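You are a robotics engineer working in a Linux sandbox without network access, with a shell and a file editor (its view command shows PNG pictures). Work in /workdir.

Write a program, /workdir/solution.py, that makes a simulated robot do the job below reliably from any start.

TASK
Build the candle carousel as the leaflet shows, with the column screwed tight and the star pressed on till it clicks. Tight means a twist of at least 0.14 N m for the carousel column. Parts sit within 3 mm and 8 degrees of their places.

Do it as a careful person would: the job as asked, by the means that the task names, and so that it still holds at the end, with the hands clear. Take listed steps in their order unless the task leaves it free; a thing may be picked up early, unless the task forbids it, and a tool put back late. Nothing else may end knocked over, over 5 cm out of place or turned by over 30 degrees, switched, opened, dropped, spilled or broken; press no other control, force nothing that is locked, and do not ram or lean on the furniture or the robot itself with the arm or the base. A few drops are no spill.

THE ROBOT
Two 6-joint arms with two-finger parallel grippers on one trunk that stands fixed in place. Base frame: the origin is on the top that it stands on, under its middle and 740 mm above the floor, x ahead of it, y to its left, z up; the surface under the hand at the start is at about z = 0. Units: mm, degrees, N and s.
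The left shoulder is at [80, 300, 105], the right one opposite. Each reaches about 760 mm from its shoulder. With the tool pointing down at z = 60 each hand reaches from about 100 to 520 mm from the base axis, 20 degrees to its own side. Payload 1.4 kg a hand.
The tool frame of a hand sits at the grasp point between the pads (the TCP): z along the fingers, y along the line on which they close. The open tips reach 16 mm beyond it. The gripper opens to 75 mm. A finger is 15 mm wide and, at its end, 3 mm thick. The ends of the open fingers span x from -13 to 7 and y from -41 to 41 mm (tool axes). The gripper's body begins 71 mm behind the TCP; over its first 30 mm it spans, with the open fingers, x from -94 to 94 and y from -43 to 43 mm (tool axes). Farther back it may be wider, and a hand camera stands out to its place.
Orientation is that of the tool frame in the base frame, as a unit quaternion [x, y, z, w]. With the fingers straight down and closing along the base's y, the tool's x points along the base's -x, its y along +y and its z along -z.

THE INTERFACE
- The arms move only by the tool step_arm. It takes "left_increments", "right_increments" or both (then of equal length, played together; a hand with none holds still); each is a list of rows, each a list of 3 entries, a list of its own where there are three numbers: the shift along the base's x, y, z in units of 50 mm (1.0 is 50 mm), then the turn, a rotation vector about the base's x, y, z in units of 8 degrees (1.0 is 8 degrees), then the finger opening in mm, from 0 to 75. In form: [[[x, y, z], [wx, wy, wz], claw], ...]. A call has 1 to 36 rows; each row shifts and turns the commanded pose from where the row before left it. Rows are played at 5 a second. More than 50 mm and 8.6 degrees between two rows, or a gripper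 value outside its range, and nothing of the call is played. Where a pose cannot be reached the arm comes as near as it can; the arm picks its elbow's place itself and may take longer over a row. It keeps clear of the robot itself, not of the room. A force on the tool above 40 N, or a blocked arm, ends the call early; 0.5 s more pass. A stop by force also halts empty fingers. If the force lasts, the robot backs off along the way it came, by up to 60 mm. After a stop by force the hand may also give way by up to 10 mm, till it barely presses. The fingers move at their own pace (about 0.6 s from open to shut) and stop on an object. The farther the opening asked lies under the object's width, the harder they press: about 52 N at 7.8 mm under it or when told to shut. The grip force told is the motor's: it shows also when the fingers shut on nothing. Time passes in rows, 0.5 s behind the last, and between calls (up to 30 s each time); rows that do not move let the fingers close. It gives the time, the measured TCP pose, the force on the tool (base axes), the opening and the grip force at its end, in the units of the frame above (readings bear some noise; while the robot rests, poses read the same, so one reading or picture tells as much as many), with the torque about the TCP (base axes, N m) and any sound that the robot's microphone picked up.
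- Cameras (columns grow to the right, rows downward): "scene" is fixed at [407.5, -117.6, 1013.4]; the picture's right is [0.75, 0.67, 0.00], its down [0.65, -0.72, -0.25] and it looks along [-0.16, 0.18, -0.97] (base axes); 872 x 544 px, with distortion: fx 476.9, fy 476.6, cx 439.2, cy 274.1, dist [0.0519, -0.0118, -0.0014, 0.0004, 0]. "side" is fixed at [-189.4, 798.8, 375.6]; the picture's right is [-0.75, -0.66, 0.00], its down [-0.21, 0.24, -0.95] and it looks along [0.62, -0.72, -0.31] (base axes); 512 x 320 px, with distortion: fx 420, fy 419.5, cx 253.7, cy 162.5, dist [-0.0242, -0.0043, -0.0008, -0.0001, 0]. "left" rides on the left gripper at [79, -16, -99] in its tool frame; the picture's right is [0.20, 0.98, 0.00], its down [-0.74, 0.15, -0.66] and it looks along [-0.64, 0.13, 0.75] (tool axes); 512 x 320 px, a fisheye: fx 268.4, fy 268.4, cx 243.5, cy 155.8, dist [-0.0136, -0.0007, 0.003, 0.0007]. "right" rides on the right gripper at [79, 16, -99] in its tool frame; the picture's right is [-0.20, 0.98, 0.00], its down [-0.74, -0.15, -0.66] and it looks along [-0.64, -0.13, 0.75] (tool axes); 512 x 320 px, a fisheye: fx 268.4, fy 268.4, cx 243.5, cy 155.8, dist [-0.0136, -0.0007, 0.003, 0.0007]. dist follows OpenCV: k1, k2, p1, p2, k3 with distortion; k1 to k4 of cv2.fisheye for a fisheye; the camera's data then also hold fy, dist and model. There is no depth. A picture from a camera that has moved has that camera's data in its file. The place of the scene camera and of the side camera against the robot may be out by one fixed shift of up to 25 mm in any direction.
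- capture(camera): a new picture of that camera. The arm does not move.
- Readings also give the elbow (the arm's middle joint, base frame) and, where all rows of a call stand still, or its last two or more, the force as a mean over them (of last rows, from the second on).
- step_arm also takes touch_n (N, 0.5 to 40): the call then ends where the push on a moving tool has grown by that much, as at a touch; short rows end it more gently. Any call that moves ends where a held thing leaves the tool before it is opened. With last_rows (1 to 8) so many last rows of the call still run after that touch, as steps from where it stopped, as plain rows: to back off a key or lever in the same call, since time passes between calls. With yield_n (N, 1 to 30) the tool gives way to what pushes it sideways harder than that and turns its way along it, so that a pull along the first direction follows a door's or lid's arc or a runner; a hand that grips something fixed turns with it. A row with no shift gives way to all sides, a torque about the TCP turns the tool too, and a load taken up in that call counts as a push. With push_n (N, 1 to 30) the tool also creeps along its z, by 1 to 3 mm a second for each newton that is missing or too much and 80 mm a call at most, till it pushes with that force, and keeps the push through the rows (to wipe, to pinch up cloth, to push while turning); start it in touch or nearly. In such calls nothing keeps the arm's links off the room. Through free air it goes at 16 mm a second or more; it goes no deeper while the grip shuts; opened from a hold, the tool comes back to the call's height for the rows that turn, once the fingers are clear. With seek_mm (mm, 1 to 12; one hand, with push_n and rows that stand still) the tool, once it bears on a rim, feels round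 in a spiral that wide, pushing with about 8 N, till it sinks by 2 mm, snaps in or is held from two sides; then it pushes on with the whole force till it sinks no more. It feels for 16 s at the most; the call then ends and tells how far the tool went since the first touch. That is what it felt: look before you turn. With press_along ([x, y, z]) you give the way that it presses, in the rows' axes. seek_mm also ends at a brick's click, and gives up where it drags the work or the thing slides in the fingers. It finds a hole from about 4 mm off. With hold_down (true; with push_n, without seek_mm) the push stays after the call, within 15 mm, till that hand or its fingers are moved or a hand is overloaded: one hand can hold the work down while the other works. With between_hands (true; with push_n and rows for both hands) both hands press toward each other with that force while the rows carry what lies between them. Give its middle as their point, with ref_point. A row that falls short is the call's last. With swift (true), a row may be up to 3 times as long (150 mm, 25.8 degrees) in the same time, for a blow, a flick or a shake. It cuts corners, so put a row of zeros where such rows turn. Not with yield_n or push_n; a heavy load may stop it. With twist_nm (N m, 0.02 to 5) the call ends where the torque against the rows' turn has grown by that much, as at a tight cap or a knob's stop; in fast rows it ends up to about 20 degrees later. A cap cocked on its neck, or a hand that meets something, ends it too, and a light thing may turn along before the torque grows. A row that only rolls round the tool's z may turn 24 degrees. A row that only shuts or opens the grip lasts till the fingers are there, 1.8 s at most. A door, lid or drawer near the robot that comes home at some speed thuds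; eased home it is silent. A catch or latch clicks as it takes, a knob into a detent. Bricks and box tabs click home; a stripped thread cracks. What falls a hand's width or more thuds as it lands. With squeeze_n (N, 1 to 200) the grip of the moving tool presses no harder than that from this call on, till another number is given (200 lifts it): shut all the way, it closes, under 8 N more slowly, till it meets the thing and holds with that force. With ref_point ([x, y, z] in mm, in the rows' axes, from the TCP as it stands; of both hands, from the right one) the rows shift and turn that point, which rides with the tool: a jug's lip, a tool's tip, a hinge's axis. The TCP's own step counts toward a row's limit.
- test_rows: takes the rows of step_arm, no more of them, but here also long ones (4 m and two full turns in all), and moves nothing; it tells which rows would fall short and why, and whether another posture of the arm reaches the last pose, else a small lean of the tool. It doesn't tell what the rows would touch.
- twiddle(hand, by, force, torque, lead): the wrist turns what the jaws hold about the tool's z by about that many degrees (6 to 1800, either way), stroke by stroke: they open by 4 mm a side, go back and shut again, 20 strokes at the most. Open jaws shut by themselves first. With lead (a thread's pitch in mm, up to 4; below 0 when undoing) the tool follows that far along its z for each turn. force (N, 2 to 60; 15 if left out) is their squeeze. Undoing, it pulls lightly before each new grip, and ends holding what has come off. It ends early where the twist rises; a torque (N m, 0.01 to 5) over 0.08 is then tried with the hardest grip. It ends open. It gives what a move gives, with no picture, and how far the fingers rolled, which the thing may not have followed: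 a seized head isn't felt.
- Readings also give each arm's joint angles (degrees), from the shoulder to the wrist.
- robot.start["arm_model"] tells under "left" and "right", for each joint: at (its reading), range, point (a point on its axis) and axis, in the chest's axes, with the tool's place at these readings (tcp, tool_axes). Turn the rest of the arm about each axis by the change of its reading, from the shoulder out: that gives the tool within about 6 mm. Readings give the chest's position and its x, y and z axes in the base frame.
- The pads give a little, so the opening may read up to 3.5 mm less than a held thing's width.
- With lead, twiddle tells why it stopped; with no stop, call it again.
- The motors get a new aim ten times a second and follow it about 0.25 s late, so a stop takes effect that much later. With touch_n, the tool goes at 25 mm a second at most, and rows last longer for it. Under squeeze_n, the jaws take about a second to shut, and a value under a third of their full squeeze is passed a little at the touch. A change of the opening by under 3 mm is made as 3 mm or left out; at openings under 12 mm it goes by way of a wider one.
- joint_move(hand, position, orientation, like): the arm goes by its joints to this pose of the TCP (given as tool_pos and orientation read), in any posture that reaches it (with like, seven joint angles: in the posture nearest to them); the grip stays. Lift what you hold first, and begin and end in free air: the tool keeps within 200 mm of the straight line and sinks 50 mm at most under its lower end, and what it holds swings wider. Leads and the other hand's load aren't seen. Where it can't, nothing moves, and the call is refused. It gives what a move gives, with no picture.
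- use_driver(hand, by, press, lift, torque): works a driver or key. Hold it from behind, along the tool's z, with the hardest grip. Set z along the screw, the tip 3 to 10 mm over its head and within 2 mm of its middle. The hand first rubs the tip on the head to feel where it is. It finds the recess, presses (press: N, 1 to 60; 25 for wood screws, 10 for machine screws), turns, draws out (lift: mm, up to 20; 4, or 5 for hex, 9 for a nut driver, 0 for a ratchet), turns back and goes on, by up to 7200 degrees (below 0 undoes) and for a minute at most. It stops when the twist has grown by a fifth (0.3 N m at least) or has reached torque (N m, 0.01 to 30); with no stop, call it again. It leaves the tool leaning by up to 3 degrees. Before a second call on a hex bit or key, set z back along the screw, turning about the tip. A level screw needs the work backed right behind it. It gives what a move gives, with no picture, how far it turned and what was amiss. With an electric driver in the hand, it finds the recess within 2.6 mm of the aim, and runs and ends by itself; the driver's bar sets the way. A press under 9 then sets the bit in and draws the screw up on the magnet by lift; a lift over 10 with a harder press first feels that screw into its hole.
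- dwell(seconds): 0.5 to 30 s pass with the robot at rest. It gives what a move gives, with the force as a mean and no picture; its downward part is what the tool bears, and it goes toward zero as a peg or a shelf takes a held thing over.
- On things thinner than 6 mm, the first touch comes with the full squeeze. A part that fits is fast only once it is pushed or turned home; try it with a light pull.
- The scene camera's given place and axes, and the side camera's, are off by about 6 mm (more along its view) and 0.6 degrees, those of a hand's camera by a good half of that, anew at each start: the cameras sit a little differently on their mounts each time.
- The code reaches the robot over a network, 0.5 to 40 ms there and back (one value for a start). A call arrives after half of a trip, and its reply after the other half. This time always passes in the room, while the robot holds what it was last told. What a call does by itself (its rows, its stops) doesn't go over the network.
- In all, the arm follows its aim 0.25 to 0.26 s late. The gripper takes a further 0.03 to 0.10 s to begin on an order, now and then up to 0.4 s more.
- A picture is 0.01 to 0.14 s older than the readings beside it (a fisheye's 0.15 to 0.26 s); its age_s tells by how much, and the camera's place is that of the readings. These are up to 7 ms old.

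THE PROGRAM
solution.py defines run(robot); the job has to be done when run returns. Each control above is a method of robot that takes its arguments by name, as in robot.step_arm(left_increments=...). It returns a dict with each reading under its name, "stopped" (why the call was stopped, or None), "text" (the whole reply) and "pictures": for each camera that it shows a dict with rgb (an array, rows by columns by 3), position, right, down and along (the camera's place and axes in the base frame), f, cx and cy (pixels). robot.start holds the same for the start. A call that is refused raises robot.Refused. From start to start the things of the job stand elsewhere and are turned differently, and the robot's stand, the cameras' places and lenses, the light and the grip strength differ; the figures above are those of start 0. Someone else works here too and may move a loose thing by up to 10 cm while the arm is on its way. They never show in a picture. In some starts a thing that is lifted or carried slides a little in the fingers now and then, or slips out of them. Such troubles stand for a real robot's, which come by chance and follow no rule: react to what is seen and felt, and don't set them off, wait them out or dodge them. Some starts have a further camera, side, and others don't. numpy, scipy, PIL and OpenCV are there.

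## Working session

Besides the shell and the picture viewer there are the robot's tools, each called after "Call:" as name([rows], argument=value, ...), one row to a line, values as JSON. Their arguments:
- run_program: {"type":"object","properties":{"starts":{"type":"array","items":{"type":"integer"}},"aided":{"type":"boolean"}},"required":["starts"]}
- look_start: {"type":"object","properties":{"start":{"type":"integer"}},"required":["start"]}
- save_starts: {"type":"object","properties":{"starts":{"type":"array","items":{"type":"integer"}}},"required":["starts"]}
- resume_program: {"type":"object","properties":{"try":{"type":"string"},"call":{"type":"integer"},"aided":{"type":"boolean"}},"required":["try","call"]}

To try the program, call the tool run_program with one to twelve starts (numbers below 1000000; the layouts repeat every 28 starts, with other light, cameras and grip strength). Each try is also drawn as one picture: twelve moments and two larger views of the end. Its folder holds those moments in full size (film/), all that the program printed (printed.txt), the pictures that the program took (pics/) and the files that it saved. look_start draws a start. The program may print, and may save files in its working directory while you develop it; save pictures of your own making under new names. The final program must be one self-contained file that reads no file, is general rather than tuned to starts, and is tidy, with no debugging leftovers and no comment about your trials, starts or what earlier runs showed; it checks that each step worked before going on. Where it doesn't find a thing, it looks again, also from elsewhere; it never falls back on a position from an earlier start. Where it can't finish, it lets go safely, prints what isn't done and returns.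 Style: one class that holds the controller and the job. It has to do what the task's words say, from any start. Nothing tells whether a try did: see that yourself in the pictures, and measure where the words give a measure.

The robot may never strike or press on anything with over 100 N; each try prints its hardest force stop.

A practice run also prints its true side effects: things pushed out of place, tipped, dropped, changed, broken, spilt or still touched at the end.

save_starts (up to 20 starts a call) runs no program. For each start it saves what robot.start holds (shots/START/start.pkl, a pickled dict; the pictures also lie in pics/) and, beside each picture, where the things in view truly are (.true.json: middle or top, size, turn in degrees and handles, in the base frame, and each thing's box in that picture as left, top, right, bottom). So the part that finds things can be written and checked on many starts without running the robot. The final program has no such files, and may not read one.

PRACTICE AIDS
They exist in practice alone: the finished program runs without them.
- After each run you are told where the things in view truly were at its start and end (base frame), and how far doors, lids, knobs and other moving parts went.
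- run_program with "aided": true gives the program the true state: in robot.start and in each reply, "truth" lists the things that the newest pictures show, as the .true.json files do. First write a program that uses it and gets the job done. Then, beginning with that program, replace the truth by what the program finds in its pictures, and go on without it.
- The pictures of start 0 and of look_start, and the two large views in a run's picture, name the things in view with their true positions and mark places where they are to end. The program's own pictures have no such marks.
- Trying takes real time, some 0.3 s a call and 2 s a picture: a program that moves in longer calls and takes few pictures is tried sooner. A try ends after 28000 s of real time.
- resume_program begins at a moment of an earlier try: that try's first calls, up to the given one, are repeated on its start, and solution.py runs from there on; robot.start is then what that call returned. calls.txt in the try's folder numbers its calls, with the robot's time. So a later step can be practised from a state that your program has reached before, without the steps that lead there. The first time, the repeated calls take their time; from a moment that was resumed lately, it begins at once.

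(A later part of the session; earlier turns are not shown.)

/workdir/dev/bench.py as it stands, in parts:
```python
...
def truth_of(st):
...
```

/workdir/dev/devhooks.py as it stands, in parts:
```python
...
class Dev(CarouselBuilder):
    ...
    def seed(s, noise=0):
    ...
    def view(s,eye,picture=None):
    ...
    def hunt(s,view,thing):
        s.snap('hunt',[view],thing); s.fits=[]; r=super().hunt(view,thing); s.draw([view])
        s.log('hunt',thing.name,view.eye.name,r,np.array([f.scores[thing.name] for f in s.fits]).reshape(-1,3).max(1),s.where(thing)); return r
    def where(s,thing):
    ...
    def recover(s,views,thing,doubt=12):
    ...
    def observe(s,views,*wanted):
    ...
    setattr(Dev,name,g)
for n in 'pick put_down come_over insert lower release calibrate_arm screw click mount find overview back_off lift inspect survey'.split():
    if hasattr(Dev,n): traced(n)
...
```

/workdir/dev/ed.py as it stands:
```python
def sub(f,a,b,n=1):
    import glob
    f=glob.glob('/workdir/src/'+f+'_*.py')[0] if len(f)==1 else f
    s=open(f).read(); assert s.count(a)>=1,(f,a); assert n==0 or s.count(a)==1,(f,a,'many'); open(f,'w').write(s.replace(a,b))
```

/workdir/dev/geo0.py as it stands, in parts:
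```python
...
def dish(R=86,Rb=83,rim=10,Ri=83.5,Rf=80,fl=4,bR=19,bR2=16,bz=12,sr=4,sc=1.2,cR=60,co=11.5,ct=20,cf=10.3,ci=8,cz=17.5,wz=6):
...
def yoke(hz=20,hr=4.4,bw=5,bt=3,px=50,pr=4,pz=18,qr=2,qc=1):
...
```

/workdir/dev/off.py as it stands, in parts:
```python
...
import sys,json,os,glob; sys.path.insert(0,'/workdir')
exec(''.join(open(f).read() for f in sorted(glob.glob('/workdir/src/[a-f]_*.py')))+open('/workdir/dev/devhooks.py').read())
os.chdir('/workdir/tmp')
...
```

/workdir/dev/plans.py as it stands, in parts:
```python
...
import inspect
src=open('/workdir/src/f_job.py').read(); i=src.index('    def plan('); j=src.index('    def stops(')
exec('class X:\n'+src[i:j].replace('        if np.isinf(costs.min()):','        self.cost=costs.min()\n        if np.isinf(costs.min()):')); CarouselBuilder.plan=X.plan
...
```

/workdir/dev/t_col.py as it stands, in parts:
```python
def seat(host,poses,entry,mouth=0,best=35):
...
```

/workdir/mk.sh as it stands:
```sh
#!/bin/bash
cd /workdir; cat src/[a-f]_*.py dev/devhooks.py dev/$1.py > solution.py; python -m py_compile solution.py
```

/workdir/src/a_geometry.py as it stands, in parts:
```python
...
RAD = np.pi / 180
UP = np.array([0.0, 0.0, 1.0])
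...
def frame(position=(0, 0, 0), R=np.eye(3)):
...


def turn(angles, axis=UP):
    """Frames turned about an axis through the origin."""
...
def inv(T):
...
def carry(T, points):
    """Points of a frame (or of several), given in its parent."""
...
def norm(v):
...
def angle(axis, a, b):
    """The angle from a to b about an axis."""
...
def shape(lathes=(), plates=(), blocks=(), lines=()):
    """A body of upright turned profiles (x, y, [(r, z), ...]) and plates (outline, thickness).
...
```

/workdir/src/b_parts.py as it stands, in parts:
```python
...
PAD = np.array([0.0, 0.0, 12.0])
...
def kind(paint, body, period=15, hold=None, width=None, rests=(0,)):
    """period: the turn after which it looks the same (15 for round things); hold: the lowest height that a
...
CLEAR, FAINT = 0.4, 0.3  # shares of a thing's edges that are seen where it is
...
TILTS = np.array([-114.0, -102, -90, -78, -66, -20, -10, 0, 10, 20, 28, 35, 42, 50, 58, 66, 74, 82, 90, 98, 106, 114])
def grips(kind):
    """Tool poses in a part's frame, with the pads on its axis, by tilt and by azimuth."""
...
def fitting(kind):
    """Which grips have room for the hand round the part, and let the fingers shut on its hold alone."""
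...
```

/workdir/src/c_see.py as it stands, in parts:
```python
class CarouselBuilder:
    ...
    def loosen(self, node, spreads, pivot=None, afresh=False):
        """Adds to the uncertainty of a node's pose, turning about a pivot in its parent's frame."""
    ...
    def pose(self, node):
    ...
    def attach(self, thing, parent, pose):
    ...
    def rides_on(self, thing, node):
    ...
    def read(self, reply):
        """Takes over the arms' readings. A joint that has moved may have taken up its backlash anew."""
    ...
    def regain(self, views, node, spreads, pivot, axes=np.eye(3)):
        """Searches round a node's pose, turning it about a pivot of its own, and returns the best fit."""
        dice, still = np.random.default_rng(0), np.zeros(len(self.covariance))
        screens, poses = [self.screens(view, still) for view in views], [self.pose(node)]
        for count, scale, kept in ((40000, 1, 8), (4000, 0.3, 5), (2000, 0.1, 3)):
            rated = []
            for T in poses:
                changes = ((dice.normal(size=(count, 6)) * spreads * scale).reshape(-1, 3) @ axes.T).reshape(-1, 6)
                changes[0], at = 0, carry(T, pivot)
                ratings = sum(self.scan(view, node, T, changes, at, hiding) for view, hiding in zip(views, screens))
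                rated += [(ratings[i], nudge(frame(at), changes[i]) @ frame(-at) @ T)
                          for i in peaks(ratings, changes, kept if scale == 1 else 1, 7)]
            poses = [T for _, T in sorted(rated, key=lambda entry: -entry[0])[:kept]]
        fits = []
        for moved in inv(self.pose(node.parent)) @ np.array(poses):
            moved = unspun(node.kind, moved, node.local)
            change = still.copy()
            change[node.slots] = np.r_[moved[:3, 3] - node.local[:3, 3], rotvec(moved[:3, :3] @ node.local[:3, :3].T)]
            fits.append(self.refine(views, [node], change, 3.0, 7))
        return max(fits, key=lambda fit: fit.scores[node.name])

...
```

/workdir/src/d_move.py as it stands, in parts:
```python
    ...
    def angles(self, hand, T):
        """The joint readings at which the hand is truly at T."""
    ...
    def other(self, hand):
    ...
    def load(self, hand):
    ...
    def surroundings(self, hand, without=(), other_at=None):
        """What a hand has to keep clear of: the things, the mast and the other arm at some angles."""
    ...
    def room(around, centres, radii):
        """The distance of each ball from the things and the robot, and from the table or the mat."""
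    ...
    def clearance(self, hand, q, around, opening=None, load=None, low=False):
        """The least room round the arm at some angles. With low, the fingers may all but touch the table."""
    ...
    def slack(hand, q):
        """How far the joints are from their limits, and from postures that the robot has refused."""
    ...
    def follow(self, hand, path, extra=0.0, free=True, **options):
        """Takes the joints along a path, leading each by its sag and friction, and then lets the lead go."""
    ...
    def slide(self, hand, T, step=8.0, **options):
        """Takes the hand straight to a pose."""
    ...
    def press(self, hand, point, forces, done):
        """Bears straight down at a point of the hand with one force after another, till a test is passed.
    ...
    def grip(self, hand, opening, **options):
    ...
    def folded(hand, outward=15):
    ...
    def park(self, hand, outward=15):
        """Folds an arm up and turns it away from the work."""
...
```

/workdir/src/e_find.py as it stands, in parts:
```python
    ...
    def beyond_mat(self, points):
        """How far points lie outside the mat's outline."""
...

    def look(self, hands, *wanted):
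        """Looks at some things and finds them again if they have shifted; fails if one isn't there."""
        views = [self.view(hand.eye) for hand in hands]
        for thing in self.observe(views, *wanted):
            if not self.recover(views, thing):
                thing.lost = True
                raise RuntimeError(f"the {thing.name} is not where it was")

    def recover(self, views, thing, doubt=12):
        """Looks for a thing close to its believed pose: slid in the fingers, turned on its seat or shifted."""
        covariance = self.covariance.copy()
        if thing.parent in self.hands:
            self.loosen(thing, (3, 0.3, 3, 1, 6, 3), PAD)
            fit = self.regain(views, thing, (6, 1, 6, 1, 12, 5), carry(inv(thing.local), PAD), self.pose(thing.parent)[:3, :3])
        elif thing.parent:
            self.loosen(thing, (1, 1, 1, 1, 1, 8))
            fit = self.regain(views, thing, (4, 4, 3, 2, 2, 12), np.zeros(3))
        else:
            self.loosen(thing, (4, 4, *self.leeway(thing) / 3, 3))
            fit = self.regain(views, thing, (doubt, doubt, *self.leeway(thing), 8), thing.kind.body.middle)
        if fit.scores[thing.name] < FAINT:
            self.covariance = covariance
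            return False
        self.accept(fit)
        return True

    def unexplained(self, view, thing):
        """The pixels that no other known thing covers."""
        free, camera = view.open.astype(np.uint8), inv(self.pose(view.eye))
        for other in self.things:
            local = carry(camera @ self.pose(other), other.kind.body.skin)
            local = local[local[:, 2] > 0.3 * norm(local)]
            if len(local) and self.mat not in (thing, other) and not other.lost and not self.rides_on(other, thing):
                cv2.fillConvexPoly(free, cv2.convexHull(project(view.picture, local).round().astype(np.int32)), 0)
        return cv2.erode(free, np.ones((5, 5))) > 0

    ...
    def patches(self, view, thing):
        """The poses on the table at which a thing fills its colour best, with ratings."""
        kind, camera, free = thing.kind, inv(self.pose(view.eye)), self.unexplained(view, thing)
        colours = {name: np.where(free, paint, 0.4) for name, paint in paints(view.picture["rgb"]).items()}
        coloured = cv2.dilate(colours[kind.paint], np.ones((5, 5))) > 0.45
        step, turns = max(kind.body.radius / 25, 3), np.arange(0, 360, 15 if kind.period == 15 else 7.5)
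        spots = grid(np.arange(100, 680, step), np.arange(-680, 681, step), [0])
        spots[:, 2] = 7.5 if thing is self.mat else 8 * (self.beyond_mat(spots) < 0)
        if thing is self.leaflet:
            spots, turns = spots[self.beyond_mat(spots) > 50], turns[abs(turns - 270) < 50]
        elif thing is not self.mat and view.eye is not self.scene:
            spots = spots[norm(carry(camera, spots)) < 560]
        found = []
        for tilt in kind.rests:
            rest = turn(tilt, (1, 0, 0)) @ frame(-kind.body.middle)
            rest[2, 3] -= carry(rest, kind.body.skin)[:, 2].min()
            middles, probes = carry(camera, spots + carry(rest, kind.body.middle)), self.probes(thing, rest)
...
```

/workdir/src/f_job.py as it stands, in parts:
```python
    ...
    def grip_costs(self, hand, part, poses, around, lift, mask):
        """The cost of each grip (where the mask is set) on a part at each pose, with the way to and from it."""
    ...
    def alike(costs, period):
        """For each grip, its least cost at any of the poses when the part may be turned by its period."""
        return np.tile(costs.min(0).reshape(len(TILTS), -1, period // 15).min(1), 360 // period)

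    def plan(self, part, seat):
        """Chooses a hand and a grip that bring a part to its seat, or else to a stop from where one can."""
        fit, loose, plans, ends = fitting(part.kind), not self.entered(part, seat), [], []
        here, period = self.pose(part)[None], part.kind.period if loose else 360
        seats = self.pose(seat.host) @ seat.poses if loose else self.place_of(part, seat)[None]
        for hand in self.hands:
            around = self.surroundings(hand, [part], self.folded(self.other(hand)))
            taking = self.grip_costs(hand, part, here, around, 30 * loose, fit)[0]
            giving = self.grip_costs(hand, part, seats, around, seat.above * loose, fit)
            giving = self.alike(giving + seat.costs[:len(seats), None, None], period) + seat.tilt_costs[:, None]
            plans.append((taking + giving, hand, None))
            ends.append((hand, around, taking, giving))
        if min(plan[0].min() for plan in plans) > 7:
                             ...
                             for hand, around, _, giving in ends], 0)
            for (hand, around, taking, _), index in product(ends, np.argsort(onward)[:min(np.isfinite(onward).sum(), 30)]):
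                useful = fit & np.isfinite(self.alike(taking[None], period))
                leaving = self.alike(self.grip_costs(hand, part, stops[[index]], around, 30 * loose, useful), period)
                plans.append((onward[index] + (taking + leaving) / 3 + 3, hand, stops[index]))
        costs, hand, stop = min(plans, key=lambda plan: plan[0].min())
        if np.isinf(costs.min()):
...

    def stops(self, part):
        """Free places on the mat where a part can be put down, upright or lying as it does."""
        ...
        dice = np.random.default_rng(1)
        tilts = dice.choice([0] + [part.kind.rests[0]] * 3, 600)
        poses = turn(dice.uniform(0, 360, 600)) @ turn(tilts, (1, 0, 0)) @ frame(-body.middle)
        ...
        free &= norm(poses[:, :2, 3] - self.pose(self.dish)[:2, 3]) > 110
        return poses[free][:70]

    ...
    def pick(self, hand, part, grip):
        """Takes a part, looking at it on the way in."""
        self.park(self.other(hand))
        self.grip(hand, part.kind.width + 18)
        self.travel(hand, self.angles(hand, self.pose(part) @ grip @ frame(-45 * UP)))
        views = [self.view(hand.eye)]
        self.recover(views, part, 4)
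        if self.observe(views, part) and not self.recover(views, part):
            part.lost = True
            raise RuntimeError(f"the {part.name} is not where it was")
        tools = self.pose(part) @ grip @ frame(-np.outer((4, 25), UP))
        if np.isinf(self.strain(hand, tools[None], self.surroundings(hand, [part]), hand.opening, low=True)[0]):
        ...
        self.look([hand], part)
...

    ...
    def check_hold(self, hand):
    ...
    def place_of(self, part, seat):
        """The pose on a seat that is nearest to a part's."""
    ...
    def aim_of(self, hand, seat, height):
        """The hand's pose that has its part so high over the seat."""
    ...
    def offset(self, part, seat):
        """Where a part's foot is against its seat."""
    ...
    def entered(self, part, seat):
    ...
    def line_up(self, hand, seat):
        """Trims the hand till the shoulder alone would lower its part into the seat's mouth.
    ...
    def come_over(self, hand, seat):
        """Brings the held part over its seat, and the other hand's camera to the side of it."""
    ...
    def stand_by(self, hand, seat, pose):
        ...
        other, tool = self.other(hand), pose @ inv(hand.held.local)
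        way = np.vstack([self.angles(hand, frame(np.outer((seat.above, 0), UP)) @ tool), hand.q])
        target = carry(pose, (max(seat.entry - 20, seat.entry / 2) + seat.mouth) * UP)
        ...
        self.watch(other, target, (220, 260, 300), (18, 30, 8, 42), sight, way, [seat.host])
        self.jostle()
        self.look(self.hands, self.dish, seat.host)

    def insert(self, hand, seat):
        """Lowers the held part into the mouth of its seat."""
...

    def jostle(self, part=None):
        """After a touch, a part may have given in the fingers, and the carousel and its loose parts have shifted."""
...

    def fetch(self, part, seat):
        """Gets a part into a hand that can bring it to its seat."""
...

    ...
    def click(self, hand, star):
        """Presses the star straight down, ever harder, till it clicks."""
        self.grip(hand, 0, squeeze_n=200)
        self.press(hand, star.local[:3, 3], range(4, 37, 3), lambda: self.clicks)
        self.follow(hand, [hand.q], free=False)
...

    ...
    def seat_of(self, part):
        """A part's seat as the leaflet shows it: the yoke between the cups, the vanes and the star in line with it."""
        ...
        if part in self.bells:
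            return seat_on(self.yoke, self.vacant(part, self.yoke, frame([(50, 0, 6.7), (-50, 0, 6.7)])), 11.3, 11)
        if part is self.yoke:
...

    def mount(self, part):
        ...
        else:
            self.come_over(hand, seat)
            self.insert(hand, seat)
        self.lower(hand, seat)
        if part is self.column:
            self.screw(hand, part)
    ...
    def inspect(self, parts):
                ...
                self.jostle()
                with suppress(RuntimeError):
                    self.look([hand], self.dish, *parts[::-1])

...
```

```bash
cd /workdir; python - <<'P'
exec(open('dev/ed.py').read())
src=open('src/f_job.py').read(); i=src.index('    def insert('); j=src.index('    def fetch(')
new='''    def review(self, hands, *wanted):
        """Looks at the carousel after a touch.

        A part may have given in the fingers, the dish may have shifted, and the yoke rocks and spins freely.
        """
        self.loosen(self.dish, (0.8, 0.8, 0.05, 0.15, 0.15, 0.7))
        for thing in self.things:
            if self.rides_on(thing.parent, self.column):
                self.loosen(thing, (0.2, 0.2, 0.1, 1, 1, 2))
            elif thing.parent in self.hands:
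                self.loosen(thing, (0.7, 0.2, 0.7, 0.5, 1.5, 1), PAD)
        self.look(hands, *wanted, search=self.yoke in wanted and self.yoke.parent is self.column and self.yoke)

    def enter(self, hand, seat):
        """Lowers the held part into the mouth of its seat."""
        part, rate = hand.held, self.line_up(hand, seat)
        drop = self.offset(part, seat)[2] - seat.entry + 3
        path = list(hand.q + np.outer(np.linspace(0.25, 1, 4), (0, -drop / rate, 0, 0, 0, 0)))
        deeper = [self.angles(hand, self.aim_of(hand, seat, seat.entry - depth)) for depth in (3, 5, 7, 9)]
        self.follow(hand, path + [path[-1] + q - deeper[0] for q in deeper[1:]], free=False)
        if seat.host is not self.yoke:
            self.press(hand, carry(part.local, seat.mouth * UP), (3, 5, 8), lambda: self.offset(part, seat)[2] < seat.entry - 4)
        self.review(self.hands, seat.host, part)

    def lower(self, hand, seat):
        """Guides a part down to its seat for as long as it is seen to have entered.

        A bell takes the yoke round to its proper place, but stays short of bearing on it, which could
        throw the other bell off.
        """
        part, before, rocking = hand.held, np.inf, seat.host is self.yoke
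        turning, depth = (self.yoke, 1.5) if rocking else (part, -3)
        for step in range(9):
            self.check_hold(hand)
            height, T = self.offset(part, seat)[2], self.pose(turning)
            twist = angle(T[:3, 2], T[:3, 0], self.place_of(turning, turning.seat)[:3, 0])
            down = (step or rocking) and (height < depth + 4.5 or before - 0.5 < height < 6)
            if down and abs(twist) < 2 or not self.entered(part, seat):
                return
            aim, before = self.aim_of(hand, seat, height - 25 if height > 32 else depth), height
            self.slide(hand, T @ turn(twist * rocking) @ inv(T) @ aim, 3, free=False)
            self.review(self.hands, seat.host, part)

    def insert(self, hand, seat):
        """Gets the held part down on its seat, lifting it off again after a miss."""
        part = hand.held
        for _ in range(5):
            if not self.entered(part, seat):
                self.enter(hand, seat)
            self.lower(hand, seat)
            if self.entered(part, seat):
                return
            part.misses += 1
            self.slide(hand, self.aim_of(hand, seat, seat.entry + 12), 4, free=False)
            self.review(self.hands, seat.host, part)
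        raise RuntimeError(f"the {part.name} does not go in")

'''
open('src/f_job.py','w').write(src[:i]+new+src[j:])
sub('f','''        self.jostle()
        self.look(self.hands, self.dish, seat.host)''','''        self.review(self.hands, self.dish, seat.host)''')
sub('f','''        way = np.vstack([self.angles(hand, frame(np.outer((seat.above, 0), UP)) @ tool), hand.q])''',
'''        way = np.vstack([self.angles(hand, np.array([frame(seat.above * UP) @ tool, tool, tool @ frame(-50 * UP)])), hand.q])''')
sub('f','''            self.come_over(hand, seat)
            self.insert(hand, seat)
        self.lower(hand, seat)
''','''            self.come_over(hand, seat)
        self.insert(hand, seat)
''')
sub('f','''        self.jostle()
        self.look(self.hands, seat.host, part)

    def fault''','''        self.review(self.hands, seat.host, part)

    def fault''')
sub('f','''                self.jostle()
                with suppress(RuntimeError):
                    self.look([hand], self.dish, *parts[::-1])''','''                with suppress(RuntimeError):
                    self.review([hand], self.dish, *parts[::-1])''')
sub('f','''        self.grip(hand, 0, squeeze_n=200)
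''','''        self.park(self.other(hand))
        self.grip(hand, 0, squeeze_n=200)
''')
sub('f',"frame([(50, 0, 6.7), (-50, 0, 6.7)])","frame([(50.5, 0, 6.7), (-50.5, 0, 6.7)])")
sub('f',"tilts = dice.choice([0] + [part.kind.rests[0]] * 3, 600)","""lying = min(part.kind.rests, key=lambda tilt: abs(np.cos(tilt * RAD) - self.pose(part)[2, 2]))
        tilts = dice.choice([part.kind.rests[0], lying], 600)""")
sub('e','''    def look(self, hands, *wanted):
        """Looks at some things and finds them again if they have shifted; fails if one isn't there."""
        views = [self.view(hand.eye) for hand in hands]
''','''    def look(self, hands, *wanted, search=None):
        """Looks at some things and finds them again if they have shifted; fails if one isn't there.

        search: a thing that is likely to have shifted.
        """
        views = [self.view(hand.eye) for hand in hands]
        if search:
            self.recover(views, search, 4)
''')
sub('e','''            self.loosen(thing, (1, 1, 1, 1, 1, 8))
            fit = self.regain(views, thing, (4, 4, 3, 2, 2, 12), np.zeros(3))''','''            self.loosen(thing, (doubt / 12, doubt / 12, doubt / 12, 3, 3, 8))
            fit = self.regain(views, thing, (doubt / 4, doubt / 4, doubt / 4, 4, 4, doubt + 2), 10 * UP)''')
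sub('e',"        if fit.scores[thing.name] < FAINT:","        if fit.scores[thing.name] < FAINT or fit.counts[thing.name] < 30:")
sub('c',"        for moved in inv(self.pose(node.parent)) @ np.array(poses):","        for moved in inv(self.pose(node.parent)) @ np.array(poses + [self.pose(node)]):")
sub('f','''        views = [self.view(hand.eye)]
        self.recover(views, part, 4)
        if self.observe(views, part) and not self.recover(views, part):
            part.lost = True
            raise RuntimeError(f"the {part.name} is not where it was")
''','''        self.look([hand], part, search=part)
''')
sub('dev/devhooks.py',"reshape(-1,3).max(1)","reshape(-1,4).max(1)")
sub('dev/devhooks.py',"'pick put_down come_over insert lower","'pick put_down come_over enter lower")
P
grep -n "jostle" src/*.py; grep -h "recover .* True" runs/032*/log.txt runs/026*/log.txt | awk '{for(i=1;i<=NF;i++) if($i=="moved") print $4, $(i-1)}' | sort -k2 -n | head -12 | tr '\n' ';'
```

```text
bell 18;bell 23;bell 47;candle 74;collar 78;collar 78;collar 80;candle 83;candle 84;candle 85;candle 85;candle 86;
```

```bash
cd /workdir; cat > dev/lying.py <<'P'
exec(open('/workdir/dev/plans.py').read().rsplit("if __name__",1)[0])
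def setup(st,upto):
    start=pickle.load(open(f'/workdir/shots/{st}/start.pkl','rb')); start['truth']=truth_of(st)
    s=Dev(Record(start=start,Refused=Exception)); s.f=open('/dev/null','w'); s.seed()
    for h in s.hands: h.q=s.folded(h)
    s.candles.sort(key=lambda c:s.pose(c)[1,3])
    for p in [s.column,*s.candles,s.yoke,*s.bells,s.collar,s.wheel,s.star]:
        seat=p.seat=s.seat_of(p)
        if p.name==upto: return s,p,seat
        s.attach(p,seat.host,s.pose(seat.host)@seat.poses[0])
        if p is s.column: p.local=frame(14.3*UP)
def case(a):
    name,k=a; rng=np.random.default_rng(k); st=int(rng.integers(28)); s,p,seat=setup(st,name); body=p.kind.body
    c0=carry(s.pose(p),body.middle); tree=s.surroundings(s.left,[p]).tree
    for _ in range(200):
        yaw=rng.uniform(0,360); T=turn(yaw)@turn(max(p.kind.rests),(1,0,0))@frame(-body.middle); T[:2,3]+=c0[:2]+rng.normal(size=2)*40
        T[2,3]+=8*(s.beyond_mat(carry(T,body.middle))<0)-carry(T,body.skin)[:,2].min()
        d=tree.query(carry(T,body.skin))[0].min()
        if d>3: break
    s.attach(p,None,T); t=''
    try:
        for _ in range(4):
            h,g,stop=s.plan(p,seat); t+=f"{h.side[0]}{round(np.degrees(np.arccos(-g[2,2]))*np.sign(-g[2,0]))}"+('>' if stop is not None else '')
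            if stop is None: break
            s.attach(p,None,stop)
    except RuntimeError as e: t+=f'FAIL(k{k} gap{d:.0f} {carry(T,body.middle)[:2].round()} z{np.degrees(np.arctan2(T[1,2],T[0,2])):.0f})'
    return t
if __name__=='__main__':
    from multiprocessing import Pool
    with Pool(2) as p:
        for name in sys.argv[2:]: print(name,*p.map(case,[(name,k) for k in range(int(sys.argv[1]))]),flush=True)
P
time python dev/lying.py 16 "candle 3" column bell collar yoke star
```

```text
candle 3 l58 FAIL(k1 gap4 [204. 338.] z-160) l66 FAIL(k3 gap4 [235. 461.] z-32) FAIL(k4 gap6 [181. 351.] z-27) l58 FAIL(k6 gap45 [149. 312.] z34) l58 l58 FAIL(k9 gap5 [187. 347.] z13) l66>r28 l-66>l42 FAIL(k12 gap17 [206. 261.] z57) l58 l66 l-66>r35
column FAIL(k0 gap54 [ 449. -141.] z7) FAIL(k1 gap19 [448. -66.] z22) FAIL(k2 gap16 [ 406. -243.] z17) FAIL(k3 gap31 [447. -68.] z-5) FAIL(k4 gap56 [473.  -6.] z94) l66 l74>r50 r-66>r50 l66 r82>r50 r74>r50 r66 r-66>l50 l58 r58 l58
bell FAIL(k0 gap76 [ 324. -306.] z7) FAIL(k1 gap7 [ 474. -165.] z-108) FAIL(k2 gap13 [ 281. -408.] z17) FAIL(k3 gap33 [ 331. -293.] z-5) r90 r82 FAIL(k6 gap121 [  78. -227.] z34) r82 FAIL(k8 gap97 [ 137. -206.] z-95) r90 r90 FAIL(k11 gap132 [ 194. -499.] z90) r82 FAIL(k13 gap38 [ 185. -223.] z-142) l90 FAIL(k15 gap227 [ 183. -335.] z-156)
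collar l90 l66 l82 l82 l66 FAIL(k5 gap32 [457. 183.] z-159) l58 FAIL(k7 gap54 [347. 352.] z-127) FAIL(k8 gap24 [317. 365.] z-137) l74 l82 FAIL(k11 gap8 [436. 125.] z-43) l66 FAIL(k13 gap18 [419. 486.] z-142) l58 FAIL(k15 gap8 [301. 351.] z-156)
yoke r74 FAIL(k1 gap79 [ 194. -169.] z-108) r66 r66 FAIL(k4 gap82 [321. -58.] z94) FAIL(k5 gap81 [ 209. -211.] z-159) l58 FAIL(k7 gap12 [ 279. -309.] z-154) FAIL(k8 gap70 [200. -98.] z-95) FAIL(k9 gap26 [ 188. -312.] z13) r66 FAIL(k11 gap39 [ 177. -263.] z90) r66 FAIL(k13 gap71 [191.  -3.] z-142) r66 FAIL(k15 gap17 [ 383. -255.] z-169)
star l114>r82 l82 l-66>r82 l114>r82 l82 l-90>l82 l82 l-78>r82 l82 l90 l90 l82 l-66>r82 l-90>l82 l-66>r82 l-78>r82
real	1m41.971s
user	2m43.125s
sys	0m22.745s
```

```bash
cd /workdir; cat > tmp/p4.py <<'P'
src=open('/workdir/dev/lying.py').read().rsplit("if __name__",1)[0]
src=src.replace("    except RuntimeError as e: t+=","    except RuntimeError as e: t+=diag(s,p)+")
exec(src)
def diag(s,part):
    fit=fitting(part.kind); G=grips(part.kind); out='\n   '
    for hand in s.hands:
        around=s.surroundings(hand,[part],s.folded(s.other(hand)))
        tk=s.grip_costs(hand,part,s.pose(part)[None],around,30,fit)[0]
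        if np.isfinite(tk).any(): out+=f' {hand.side} CAN TAKE {[int(t) for t in TILTS[np.isfinite(tk).any(1)]]}'; continue
        best=[]
        for i,j in zip(*np.nonzero(fit)):
            T=s.pose(part)@G[i,j]
            if T[2,2]>-0.3: continue
            q=s.angles(hand,np.stack([T,T@frame(-45*UP),frame(30*UP)@T])); sl=s.slack(hand,q); room=s.clearance(hand,q,around,part.kind.width+18,None,True)
            best.append((min((sl.min()-3.5)/2,room.min()-2.5),int(TILTS[i]),int(j*15),sl.round().astype(int).tolist(),room.round().astype(int).tolist()))
        b=max(best)
        if b[0]>-20: out+=f' {hand.side} {b[1:]}'
    return out+' '
if __name__=='__main__':
    from multiprocessing import Pool
    with Pool(2) as p:
        for name in sys.argv[2:]: print(name,*[r for r in p.map(case,[(name,k) for k in range(int(sys.argv[1]))]) if 'FAIL' in r],flush=True)
P
time python tmp/p4.py 16 "candle 3" column collar yoke
```

```text
candle 3 
    left (-90, 75, [14, 19, 19], [-6, 12, 3]) FAIL(k1 gap4 [204. 338.] z-160) 
    left CAN TAKE [-114, -102, 114] FAIL(k3 gap4 [235. 461.] z-32) 
    left CAN TAKE [82, 90, 98, 106] FAIL(k4 gap6 [181. 351.] z-27) 
    left (106, 285, [2, 11, 8], [-15, -5, 0]) FAIL(k6 gap45 [149. 312.] z34) 
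    left (74, 270, [25, 14, 17], [-5, 4, 1]) FAIL(k9 gap5 [187. 347.] z13) 
    left CAN TAKE [-114, -102, -90, 106, 114] FAIL(k12 gap17 [206. 261.] z57)
column 
    left (-114, 75, [3, 5, 3], [5, 50, 48]) right CAN TAKE [90, 98, 106, 114] FAIL(k0 gap54 [ 449. -141.] z7) 
    left CAN TAKE [-114, -102, -90, 90, 98, 106, 114] right CAN TAKE [98, 106, 114] FAIL(k1 gap19 [448. -66.] z22) 
    right CAN TAKE [82, 90, 98, 106, 114] FAIL(k2 gap16 [ 406. -243.] z17) 
    left CAN TAKE [106, 114] right CAN TAKE [90, 98, 106, 114] FAIL(k3 gap31 [447. -68.] z-5) 
    left (66, 285, [-3, 0, -3], [4, 23, 46]) right (-90, 90, [2, -2, 2], [2, 88, 73]) FAIL(k4 gap56 [473.  -6.] z94)
collar 
    left CAN TAKE [-90, -78, -66] right (66, 270, [-28, -27, -28], [6, -5, 3]) FAIL(k5 gap32 [457. 183.] z-159) 
    left CAN TAKE [-102, -90, -78, -66] FAIL(k7 gap54 [347. 352.] z-127) 
    left CAN TAKE [-102, -90, -78, -66] right (50, 255, [-30, -29, -30], [-12, 22, 12]) FAIL(k8 gap24 [317. 365.] z-137) 
    left CAN TAKE [90, 98, 106, 114] FAIL(k11 gap8 [436. 125.] z-43) 
    left CAN TAKE [-90, -78, -66] FAIL(k13 gap18 [419. 486.] z-142) 
    left CAN TAKE [-102, -90, -78, -66] FAIL(k15 gap8 [301. 351.] z-156)
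yoke 
    left CAN TAKE [98] right (74, 255, [-3, 3, -3], [0, 15, 10]) FAIL(k1 gap79 [ 194. -169.] z-108) 
    left (-66, 90, [47, 40, 41], [-5, 25, 16]) right CAN TAKE [82, 90, 98] FAIL(k4 gap82 [321. -58.] z94) 
    left CAN TAKE [90, 98] right (82, 285, [-27, -21, -27], [-8, 5, 0]) FAIL(k5 gap81 [ 209. -211.] z-159) 
    right CAN TAKE [-66] FAIL(k7 gap12 [ 279. -309.] z-154) 
    left CAN TAKE [90, 98] right CAN TAKE [-66] FAIL(k8 gap70 [200. -98.] z-95) 
    right (74, 285, [22, 13, 16], [0, 22, 8]) FAIL(k9 gap26 [ 188. -312.] z13) 
    right CAN TAKE [58, 66, 74, 82, 90, 98] FAIL(k11 gap39 [ 177. -263.] z90) 
    left CAN TAKE [82, 90, 98] right CAN TAKE [-66] FAIL(k13 gap71 [191.  -3.] z-142) 
    right CAN TAKE [-66] FAIL(k15 gap17 [ 383. -255.] z-169)
real	1m9.989s
user	1m52.855s
sys	0m13.942s
```

```bash
cd /workdir; python - <<'P'
exec(open('dev/ed.py').read())
sub('f','''        """For each grip, its least cost at any of the poses when the part may be turned by its period."""
        return np.tile(costs.min(0).reshape(len(TILTS), -1, period // 15).min(1), 360 // period)''',
'''        """Each grip's least cost when the part may be turned about its axis by its period."""
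        return np.tile(costs.reshape(*costs.shape[:-1], -1, period // 15).min(-2), 360 // period)''')
sub('f',"giving = self.alike(giving + seat.costs[:len(seats), None, None], period) + seat.tilt_costs[:, None]",
"giving = self.alike(giving + seat.costs[:len(seats), None, None], period).min(0) + seat.tilt_costs[:, None]")
sub('f','''            for (hand, around, taking, _), index in product(ends, np.argsort(onward)[:min(np.isfinite(onward).sum(), 30)]):
                useful = fit & np.isfinite(self.alike(taking[None], period))
                leaving = self.alike(self.grip_costs(hand, part, stops[[index]], around, 30 * loose, useful), period)
                plans.append((onward[index] + (taking + leaving) / 3 + 3, hand, stops[index]))''',
'''            for hand, around, taking, _ in ends:
                useful = fit & np.isfinite(self.alike(taking, period))
                leaving = self.alike(self.grip_costs(hand, part, stops, around, 30 * loose, useful), period)
                plans += [(rest + (taking + costs) / 3 + 3, hand, stop) for rest, costs, stop in zip(onward, leaving, stops)]''')
sub('f',"return poses[free][:70]","return poses[free][:100]")
sub('f',"""        lying = min(part.kind.rests, key=lambda tilt: abs(np.cos(tilt * RAD) - self.pose(part)[2, 2]))
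        tilts = dice.choice([part.kind.rests[0], lying], 600)""","""        lying = min(part.kind.rests, key=lambda tilt: abs(np.cos(tilt * RAD) - self.pose(part)[2, 2]))
        tilts = dice.choice([part.kind.rests[0], lying, lying], 600)""")
P
sed -i 's/reshape(-1,4).max(1)/reshape(-1,4).max(1)/' dev/devhooks.py; time python tmp/p4.py 16 "candle 3" column collar yoke bell; free -m | head -2
```

```text
candle 3 
    left (-90, 75, [14, 19, 19], [-6, 12, 3]) FAIL(k1 gap4 [204. 338.] z-160) 
    left (106, 285, [2, 11, 8], [-15, -5, 0]) FAIL(k6 gap45 [149. 312.] z34) 
    left (74, 270, [25, 14, 17], [-5, 4, 1]) FAIL(k9 gap5 [187. 347.] z13)
column 
    left (66, 285, [-3, 0, -3], [4, 23, 46]) right (-90, 90, [2, -2, 2], [2, 88, 73]) FAIL(k4 gap56 [473.  -6.] z94)
collar
yoke 
    right (74, 285, [22, 13, 16], [0, 22, 8]) FAIL(k9 gap26 [ 188. -312.] z13)
bell 
    right (98, 270, [14, 3, 8], [11, 60, 54]) FAIL(k0 gap76 [ 324. -306.] z7) 
    right (-66, 90, [41, 40, 41], [1, 12, 19]) FAIL(k1 gap7 [ 474. -165.] z-108) 
    right (106, 285, [19, 9, 13], [-2, 55, 38]) FAIL(k2 gap13 [ 281. -408.] z17) 
    right CAN TAKE [106] FAIL(k3 gap33 [ 331. -293.] z-5) 
    left (82, 270, [9, 12, 9], [2, 31, 9]) right (82, 270, [17, 11, 13], [1, 13, 6]) FAIL(k6 gap121 [  78. -227.] z34) 
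    FAIL(k8 gap97 [ 137. -206.] z-95) 
    right (90, 270, [-2, 5, -2], [8, 24, 35]) FAIL(k11 gap132 [ 194. -499.] z90) 
    FAIL(k13 gap38 [ 185. -223.] z-142) 
    right (106, 255, [3, 12, 8], [-12, 0, -12]) FAIL(k15 gap227 [ 183. -335.] z-156)
               total        used        free      shared  buff/cache   available
Mem:            3984         431        3454          13         338        3553
real	1m40.081s
user	2m40.372s
sys	0m22.650s
```

```bash
cd /workdir; python - <<'P'
exec(open('dev/ed.py').read())
sub('e','''        """The pixels that no other known thing covers."""
        free, camera = view.open.astype(np.uint8), inv(self.pose(view.eye))
        for other in self.things:''','''        """The pixels that no other known thing covers. A part that was handled may have fallen into the dish."""
        free, camera = view.open.astype(np.uint8), inv(self.pose(view.eye))
        for other in self.things:
            if other is self.dish and thing.attempts > 1 and thing.kind.paint != "brass":
                continue''')
sub('e','''        spots[:, 2] = 7.5 if thing is self.mat else 8 * (self.beyond_mat(spots) < 0)
''','''        in_dish = norm(spots - self.pose(self.dish)[:3, 3]) < 80
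        spots[:, 2] = 7.5 if thing is self.mat else 8 * (self.beyond_mat(spots) < 0) + 8 * (in_dish & (thing is not self.dish))
''')
P
python dev/plans.py 0 5 11 24; ./mk.sh t_all
```

```text
0 col:r50 can:r42 can:l10 can:l10 can:l28 yok:l35 bel:l35 bel:r28 col:l28 whe:r42 sta:l-78>r82 sta:r50
5 col:r50 can:r50 can:l10 can:l28 can:l28 yok:l35 bel:r28 bel:l42 col:l35 whe:l35 sta:l-78>r82 sta:r50
11 col:r50 can:r42 can:l10 can:l28 can:l28 yok:r50>l35 bel:l35 bel:r28 col:l35 whe:r42 sta:l114>l82 sta:r50
24 col:r50 can:r42 can:l10 can:l28 can:l28 yok:l35 bel:l35 bel:r35 col:l28 whe:l50 sta:l-90>l82 sta:r50
```

Call:
run_program(starts=[9,24,3,5,22,25], aided=true)

```text
start 9: the program ran to its end; ended at 1397 s after 743 calls; force stops 0; side effects: none; picture: runs/033_start9/film.png
truly, at the start (base frame, mm): carousel dish middle [290.0, 150.0, 21.0], turned -90.0 degrees; short red candle middle [220.0, 466.0, 51.0], turned -90.0 degrees; short red candle middle [220.0, 422.0, 51.0], turned -90.0 degrees; short red candle middle [220.0, 378.0, 51.0], turned -90.0 degrees; short red candle middle [220.0, 334.0, 51.0], turned -90.0 degrees; bell yoke middle [134.0, -11.0, 22.0], turned -154.0 degrees; chime bell middle [157.0, -238.0, 20.0], turned 51.0 degrees; chime bell middle [265.0, 8.0, 20.0], turned -30.0 degrees; carousel collar middle [384.0, 308.0, 19.0], turned -91.0 degrees; vane wheel middle [362.0, -192.0, 20.0], turned -164.0 degrees; carousel column middle [380.0, 5.0, 97.0], turned -90.0 degrees; top star middle [326.0, 312.0, 15.0], turned 89.0 degrees; carousel leaflet middle [550.0, 377.0, 133.0], turned -89.0 degrees; blue prep board middle [290.0, 150.0, 4.0], turned -90.0 degrees; candle rack middle [220.0, 400.0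, 18.0], turned -90.0 degrees
truly, at the end (base frame, mm): carousel dish middle [290.0, 145.0, 21.0], turned -97.0 degrees; short red candle middle [252.0, 194.0, 54.0], turned 172.0 degrees; short red candle middle [242.0, 107.0, 54.0], turned 95.0 degrees; short red candle middle [339.0, 183.0, 54.0], turned -171.0 degrees; short red candle middle [328.0, 96.0, 54.0], turned -98.0 degrees; bell yoke middle [291.0, 145.0, 137.0], turned -96.0 degrees; chime bell middle [296.0, 195.0, 141.0], turned 105.0 degrees; chime bell middle [285.0, 96.0, 141.0], turned -20.0 degrees; carousel collar middle [291.0, 145.0, 153.0], turned -127.0 degrees; vane wheel middle [291.0, 145.0, 176.0], turned -143.0 degrees; carousel column middle [290.0, 145.0, 111.0], turned -85.0 degrees; top star middle [301.0, 348.0, 15.0], turned 173.0 degrees; candle rack middle [219.0, 400.0, 18.0], turned -90.0 degrees; blue prep board middle [290.0, 150.0, 4.0], turned -90.0 degrees; carousel leaflet middle [550.0, 377.0, 133.0], turned -89.0 degrees
star: the star sits badly in the left hand
star: the star sits badly in the left hand
star: the star sits badly in the left hand
star: the star sits badly in the left hand
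star: the star sits badly in the left hand
star: the star sits badly in the left hand
star: the star sits badly in the left hand
star: the star sits badly in the left hand
star: the star sits badly in the left hand
Stopped: the star can't be mounted
Not done: the star is not mounted

start 24: the program ran to its end; ended at 1121 s after 622 calls; force stops 0; side effects: none; picture: runs/033_start24/film.png
truly, at the start (base frame, mm): carousel dish middle [357.0, 120.0, 21.0], turned 70.0 degrees; short red candle middle [270.0, 416.0, 51.0], turned -90.0 degrees; short red candle middle [270.0, 372.0, 51.0], turned -90.0 degrees; short red candle middle [270.0, 328.0, 51.0], turned -90.0 degrees; short red candle middle [270.0, 284.0, 51.0], turned -90.0 degrees; bell yoke middle [194.0, -79.0, 23.0], turned -164.0 degrees; chime bell middle [240.0, -252.0, 20.0], turned 149.0 degrees; chime bell middle [367.0, -44.0, 20.0], turned 147.0 degrees; carousel collar middle [331.0, 314.0, 19.0], turned 52.0 degrees; vane wheel middle [367.0, -270.0, 20.0], turned 53.0 degrees; carousel column middle [430.0, -45.0, 97.0], turned -90.0 degrees; top star middle [403.0, 316.0, 15.0], turned -90.0 degrees; candle rack middle [270.0, 350.0, 18.0], turned -90.0 degrees; carousel leaflet middle [588.0, 300.0, 133.0], turned -90.0 degrees; blue prep board middle [340.0, 100.0, 4.0], turned -90.0 degrees
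truly, at the end (base frame, mm): carousel dish middle [303.0, 121.0, 21.0], turned 71.0 degrees; short red candle middle [275.0, 177.0, 54.0], turned 177.0 degrees; short red candle middle [248.0, 94.0, 54.0], turned -121.0 degrees; short red candle middle [359.0, 149.0, 54.0], turned -64.0 degrees; short red candle middle [331.0, 66.0, 54.0], turned -110.0 degrees; bell yoke middle [304.0, 121.0, 137.0], turned -108.0 degrees; chime bell middle [288.0, 73.0, 141.0], turned -175.0 degrees; chime bell middle [319.0, 169.0, 141.0], turned 159.0 degrees; carousel collar middle [304.0, 121.0, 153.0], turned 3.0 degrees; vane wheel middle [304.0, 121.0, 176.0], turned 71.0 degrees; carousel column middle [303.0, 121.0, 111.0], turned -65.0 degrees; top star middle [303.0, 121.0, 215.0], turned 71.0 degrees; candle rack middle [270.0, 350.0, 18.0], turned -90.0 degrees; blue prep board middle [340.0, 100.0, 4.0], turned -90.0 degrees; carousel leaflet middle [588.0, 300.0, 133.0], turned -90.0 degrees
The carousel is built.

start 3: the program ran to its end; ended at 1002 s after 451 calls; force stops 0; side effects: none; picture: runs/033_start3/film.png
truly, at the start (base frame, mm): carousel dish middle [282.0, -65.0, 21.0], turned -118.0 degrees; short red candle middle [220.0, 216.0, 51.0], turned -90.0 degrees; short red candle middle [220.0, 172.0, 51.0], turned -90.0 degrees; short red candle middle [220.0, 128.0, 51.0], turned -90.0 degrees; short red candle middle [220.0, 84.0, 51.0], turned -90.0 degrees; bell yoke middle [128.0, -243.0, 18.0], turned 94.0 degrees; chime bell middle [145.0, -479.0, 20.0], turned 69.0 degrees; chime bell middle [180.0, -336.0, 20.0], turned -88.0 degrees; carousel collar middle [406.0, 199.0, 19.0], turned -80.0 degrees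; vane wheel middle [398.0, -380.0, 20.0], turned -42.0 degrees; carousel column middle [380.0, -245.0, 97.0], turned -90.0 degrees; top star middle [387.0, 252.0, 15.0], turned -39.0 degrees; carousel leaflet middle [545.0, 117.0, 133.0], turned -90.0 degrees; candle rack middle [220.0, 150.0, 18.0], turned -90.0 degrees; blue prep board middle [290.0, -100.0, 4.0], turned -90.0 degrees
truly, at the end (base frame, mm): carousel dish middle [273.0, -157.0, 21.0], turned -119.0 degrees; short red candle middle [256.0, -97.0, 54.0], turned -162.0 degrees; short red candle middle [213.0, -173.0, 54.0], turned -149.0 degrees; short red candle middle [332.0, -139.0, 54.0], turned -106.0 degrees; short red candle middle [289.0, -216.0, 54.0], turned -72.0 degrees; bell yoke middle [128.0, -243.0, 18.0], turned 94.0 degrees; chime bell middle [145.0, -479.0, 20.0], turned 69.0 degrees; chime bell middle [180.0, -336.0, 20.0], turned -88.0 degrees; carousel collar middle [406.0, 199.0, 19.0], turned -80.0 degrees; vane wheel middle [398.0, -380.0, 20.0], turned -42.0 degrees; carousel column middle [273.0, -157.0, 111.0], turned -99.0 degrees; top star middle [387.0, 252.0, 15.0], turned -39.0 degrees; candle rack middle [221.0, 152.0, 18.0], turned -89.0 degrees; blue prep board middle [290.0, -100.0, 4.0], turned -90.0 degrees; carousel leaflet middle [545.0, 117.0, 133.0], turned -90.0 degrees
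yoke: no grip brings the yoke to its place
yoke: no grip brings the yoke to its place
yoke: no grip brings the yoke to its place
yoke: no grip brings the yoke to its place
yoke: no grip brings the yoke to its place
yoke: no grip brings the yoke to its place
yoke: no grip brings the yoke to its place
yoke: no grip brings the yoke to its place
yoke: no grip brings the yoke to its place
Stopped: the yoke can't be mounted
Not done: the wheel is not mounted, the star is not mounted, the collar is not mounted, the bell is not mounted, the bell 2 is not mounted, the yoke is not mounted

start 5: the program ran to its end; ended at 707 s after 391 calls; force stops 1, the hardest at 40 N; side effects: none; picture: runs/033_start5/film.png
truly, at the start (base frame, mm): carousel dish middle [311.0, 113.0, 21.0], turned 32.0 degrees; short red candle middle [270.0, 416.0, 51.0], turned -90.0 degrees; short red candle middle [270.0, 372.0, 51.0], turned -90.0 degrees; short red candle middle [270.0, 328.0, 51.0], turned -90.0 degrees; short red candle middle [270.0, 284.0, 51.0], turned -90.0 degrees; bell yoke middle [221.0, -144.0, 23.0], turned 21.0 degrees; chime bell middle [316.0, -298.0, 20.0], turned -21.0 degrees; chime bell middle [215.0, -297.0, 20.0], turned -9.0 degrees; carousel collar middle [463.0, 222.0, 19.0], turned -115.0 degrees; vane wheel middle [432.0, -163.0, 20.0], turned 32.0 degrees; carousel column middle [430.0, -45.0, 97.0], turned -90.0 degrees; top star middle [369.0, 424.0, 15.0], turned -81.0 degrees; candle rack middle [270.0, 350.0, 18.0], turned -90.0 degrees; carousel leaflet middle [594.0, 300.0, 133.0], turned -89.0 degrees; blue prep board middle [340.0, 100.0, 4.0], turned -90.0 degrees
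truly, at the end (base frame, mm): carousel dish middle [319.0, 110.0, 21.0], turned 33.0 degrees; short red candle middle [134.0, 219.0, 8.0], turned -132.0 degrees; short red candle middle [332.0, 170.0, 54.0], turned -165.0 degrees; short red candle middle [306.0, 50.0, 54.0], turned -104.0 degrees; short red candle middle [380.0, 97.0, 54.0], turned -88.0 degrees; bell yoke middle [222.0, -144.0, 23.0], turned 21.0 degrees; chime bell middle [317.0, -298.0, 20.0], turned -21.0 degrees; chime bell middle [216.0, -297.0, 20.0], turned -9.0 degrees; carousel collar middle [464.0, 222.0, 19.0], turned -115.0 degrees; vane wheel middle [433.0, -163.0, 20.0], turned 32.0 degrees; carousel column middle [319.0, 110.0, 111.0], turned -60.0 degrees; top star middle [370.0, 423.0, 15.0], turned -81.0 degrees; candle rack middle [271.0, 349.0, 18.0], turned -90.0 degrees; blue prep board middle [341.0, 100.0, 4.0], turned -90.0 degrees
candle 4: the left hand was held up: stopped in row 5 (left hand): the force on the tool passed its limit at 40 N (the readings are from after the stop); the commanded pose is now the measured one
candle 4: the left hand was held up: None
candle 4: the left hand was held up: out of reach
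candle 4: the left hand was held up: out of reach
candle 4: the left hand was held up: out of reach
candle 4: the left hand was held up: out of reach
candle 4: the left hand was held up: out of reach
candle 4: the left hand was held up: out of reach
candle 4: the left hand was held up: out of reach
Stopped: the candle 4 can't be mounted
Not done: the candle 4 is not mounted, the wheel is not mounted, the star is not mounted, the collar is not mounted, the bell is not mounted, the bell 2 is not mounted, the yoke is not mounted

start 22: the program ran to its end; ended at 403 s after 191 calls; force stops 0; side effects: none; picture: runs/033_start22/film.png
truly, at the start (base frame, mm): carousel dish middle [340.0, 100.0, 21.0], turned -90.0 degrees; short red candle middle [270.0, 416.0, 51.0], turned -90.0 degrees; short red candle middle [270.0, 372.0, 51.0], turned -90.0 degrees; short red candle middle [270.0, 328.0, 51.0], turned -90.0 degrees; short red candle middle [270.0, 284.0, 51.0], turned -90.0 degrees; bell yoke middle [238.0, -126.0, 23.0], turned -70.0 degrees; chime bell middle [314.0, -270.0, 20.0], turned -112.0 degrees; chime bell middle [393.0, -279.0, 20.0], turned 138.0 degrees; carousel collar middle [375.0, 381.0, 19.0], turned 83.0 degrees; vane wheel middle [410.0, -170.0, 20.0], turned -90.0 degrees; carousel column middle [430.0, -45.0, 97.0], turned -90.0 degrees; top star middle [451.0, 310.0, 15.0], turned 36.0 degrees; candle rack middle [270.0, 350.0, 18.0], turned -90.0 degrees; carousel leaflet middle [593.0, 324.0, 133.0], turned -89.0 degrees; blue prep board middle [340.0, 100.0, 4.0], turned -90.0 degrees
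truly, at the end (base frame, mm): carousel dish middle [353.0, 121.0, 21.0], turned -85.0 degrees; short red candle middle [270.0, 416.0, 51.0], turned -90.0 degrees; short red candle middle [270.0, 372.0, 51.0], turned -90.0 degrees; short red candle middle [270.0, 328.0, 51.0], turned -90.0 degrees; short red candle middle [270.0, 284.0, 51.0], turned -90.0 degrees; bell yoke middle [238.0, -126.0, 23.0], turned -70.0 degrees; chime bell middle [314.0, -270.0, 20.0], turned -112.0 degrees; chime bell middle [393.0, -279.0, 20.0], turned 138.0 degrees; carousel collar middle [375.0, 381.0, 19.0], turned 83.0 degrees; vane wheel middle [410.0, -170.0, 20.0], turned -90.0 degrees; carousel column middle [353.0, 121.0, 112.0], turned 4.0 degrees; top star middle [451.0, 310.0, 15.0], turned 36.0 degrees; blue prep board middle [340.0, 100.0, 4.0], turned -90.0 degrees; candle rack middle [270.0, 350.0, 18.0], turned -90.0 degrees; carousel leaflet middle [593.0, 324.0, 133.0], turned -89.0 degrees
column: the right hand was held up: out of reach
column: the right hand was held up: out of reach
column: the right hand was held up: out of reach
column: the right hand was held up: out of reach
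column: the right hand was held up: out of reach
column: the right hand was held up: out of reach
column: the right hand was held up: out of reach
column: the right hand was held up: out of reach
column: the right hand was held up: out of reach
candle: the right hand was held up: out of reach
candle: the right hand was held up: out of reach
candle: the right hand was held up: out of reach
candle: the right hand was held up: out of reach
candle: the right hand was held up: out of reach
candle: the right hand was held up: out of reach
candle: the right hand was held up: out of reach
candle: the right hand was held up: out of reach
candle: the right hand was held up: out of reach
Stopped: the candle can't be mounted
Not done: the candle is not mounted, the candle 2 is not mounted, the candle 3 is not mounted, the candle 4 is not mounted, the wheel is not mounted, the star is not mounted, the collar is not mounted, the bell is not mounted, the bell 2 is not mounted, the yoke is not mounted, the column is not fast

start 25: the program ran to its end; ended at 320 s after 102 calls; force stops 0; side effects: none; picture: runs/033_start25/film.png
truly, at the start (base frame, mm): carousel dish middle [290.0, 150.0, 21.0], turned -90.0 degrees; short red candle middle [220.0, 466.0, 51.0], turned -90.0 degrees; short red candle middle [220.0, 422.0, 51.0], turned -90.0 degrees; short red candle middle [220.0, 378.0, 51.0], turned -90.0 degrees; short red candle middle [220.0, 334.0, 51.0], turned -90.0 degrees; bell yoke middle [153.0, -6.0, 23.0], turned -169.0 degrees; chime bell middle [147.0, -226.0, 20.0], turned 93.0 degrees; chime bell middle [263.0, -224.0, 20.0], turned 89.0 degrees; carousel collar middle [381.0, 483.0, 19.0], turned -73.0 degrees; vane wheel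 middle [434.0, -167.0, 20.0], turned -128.0 degrees; carousel column middle [380.0, 5.0, 97.0], turned -90.0 degrees; top star middle [305.0, 532.0, 15.0], turned -83.0 degrees; candle rack middle [220.0, 400.0, 18.0], turned -90.0 degrees; carousel leaflet middle [543.0, 354.0, 133.0], turned -90.0 degrees; blue prep board middle [290.0, 150.0, 4.0], turned -90.0 degrees
truly, at the end (base frame, mm): carousel dish middle [290.0, 150.0, 21.0], turned -90.0 degrees; short red candle middle [220.0, 466.0, 51.0], turned -90.0 degrees; short red candle middle [220.0, 422.0, 51.0], turned -90.0 degrees; short red candle middle [220.0, 378.0, 51.0], turned -90.0 degrees; short red candle middle [220.0, 334.0, 51.0], turned -90.0 degrees; bell yoke middle [153.0, -6.0, 23.0], turned -169.0 degrees; chime bell middle [147.0, -226.0, 20.0], turned 93.0 degrees; chime bell middle [263.0, -224.0, 20.0], turned 89.0 degrees; carousel collar middle [381.0, 483.0, 19.0], turned -73.0 degrees; vane wheel middle [434.0, -167.0, 20.0], turned -128.0 degrees; carousel column middle [380.0, 5.0, 97.0], turned -90.0 degrees; top star middle [305.0, 532.0, 15.0], turned -83.0 degrees; candle rack middle [220.0, 400.0, 18.0], turned -90.0 degrees; blue prep board middle [290.0, 150.0, 4.0], turned -90.0 degrees; carousel leaflet middle [543.0, 354.0, 133.0], turned -90.0 degrees
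Stopped: the yoke can't be found
Not done: the candle is not mounted, the candle 2 is not mounted, the candle 3 is not mounted, the candle 4 is not mounted, the wheel is not mounted, the star is not mounted, the collar is not mounted, the bell is not mounted, the bell 2 is not mounted, the yoke is not mounted, the column is not mounted
```

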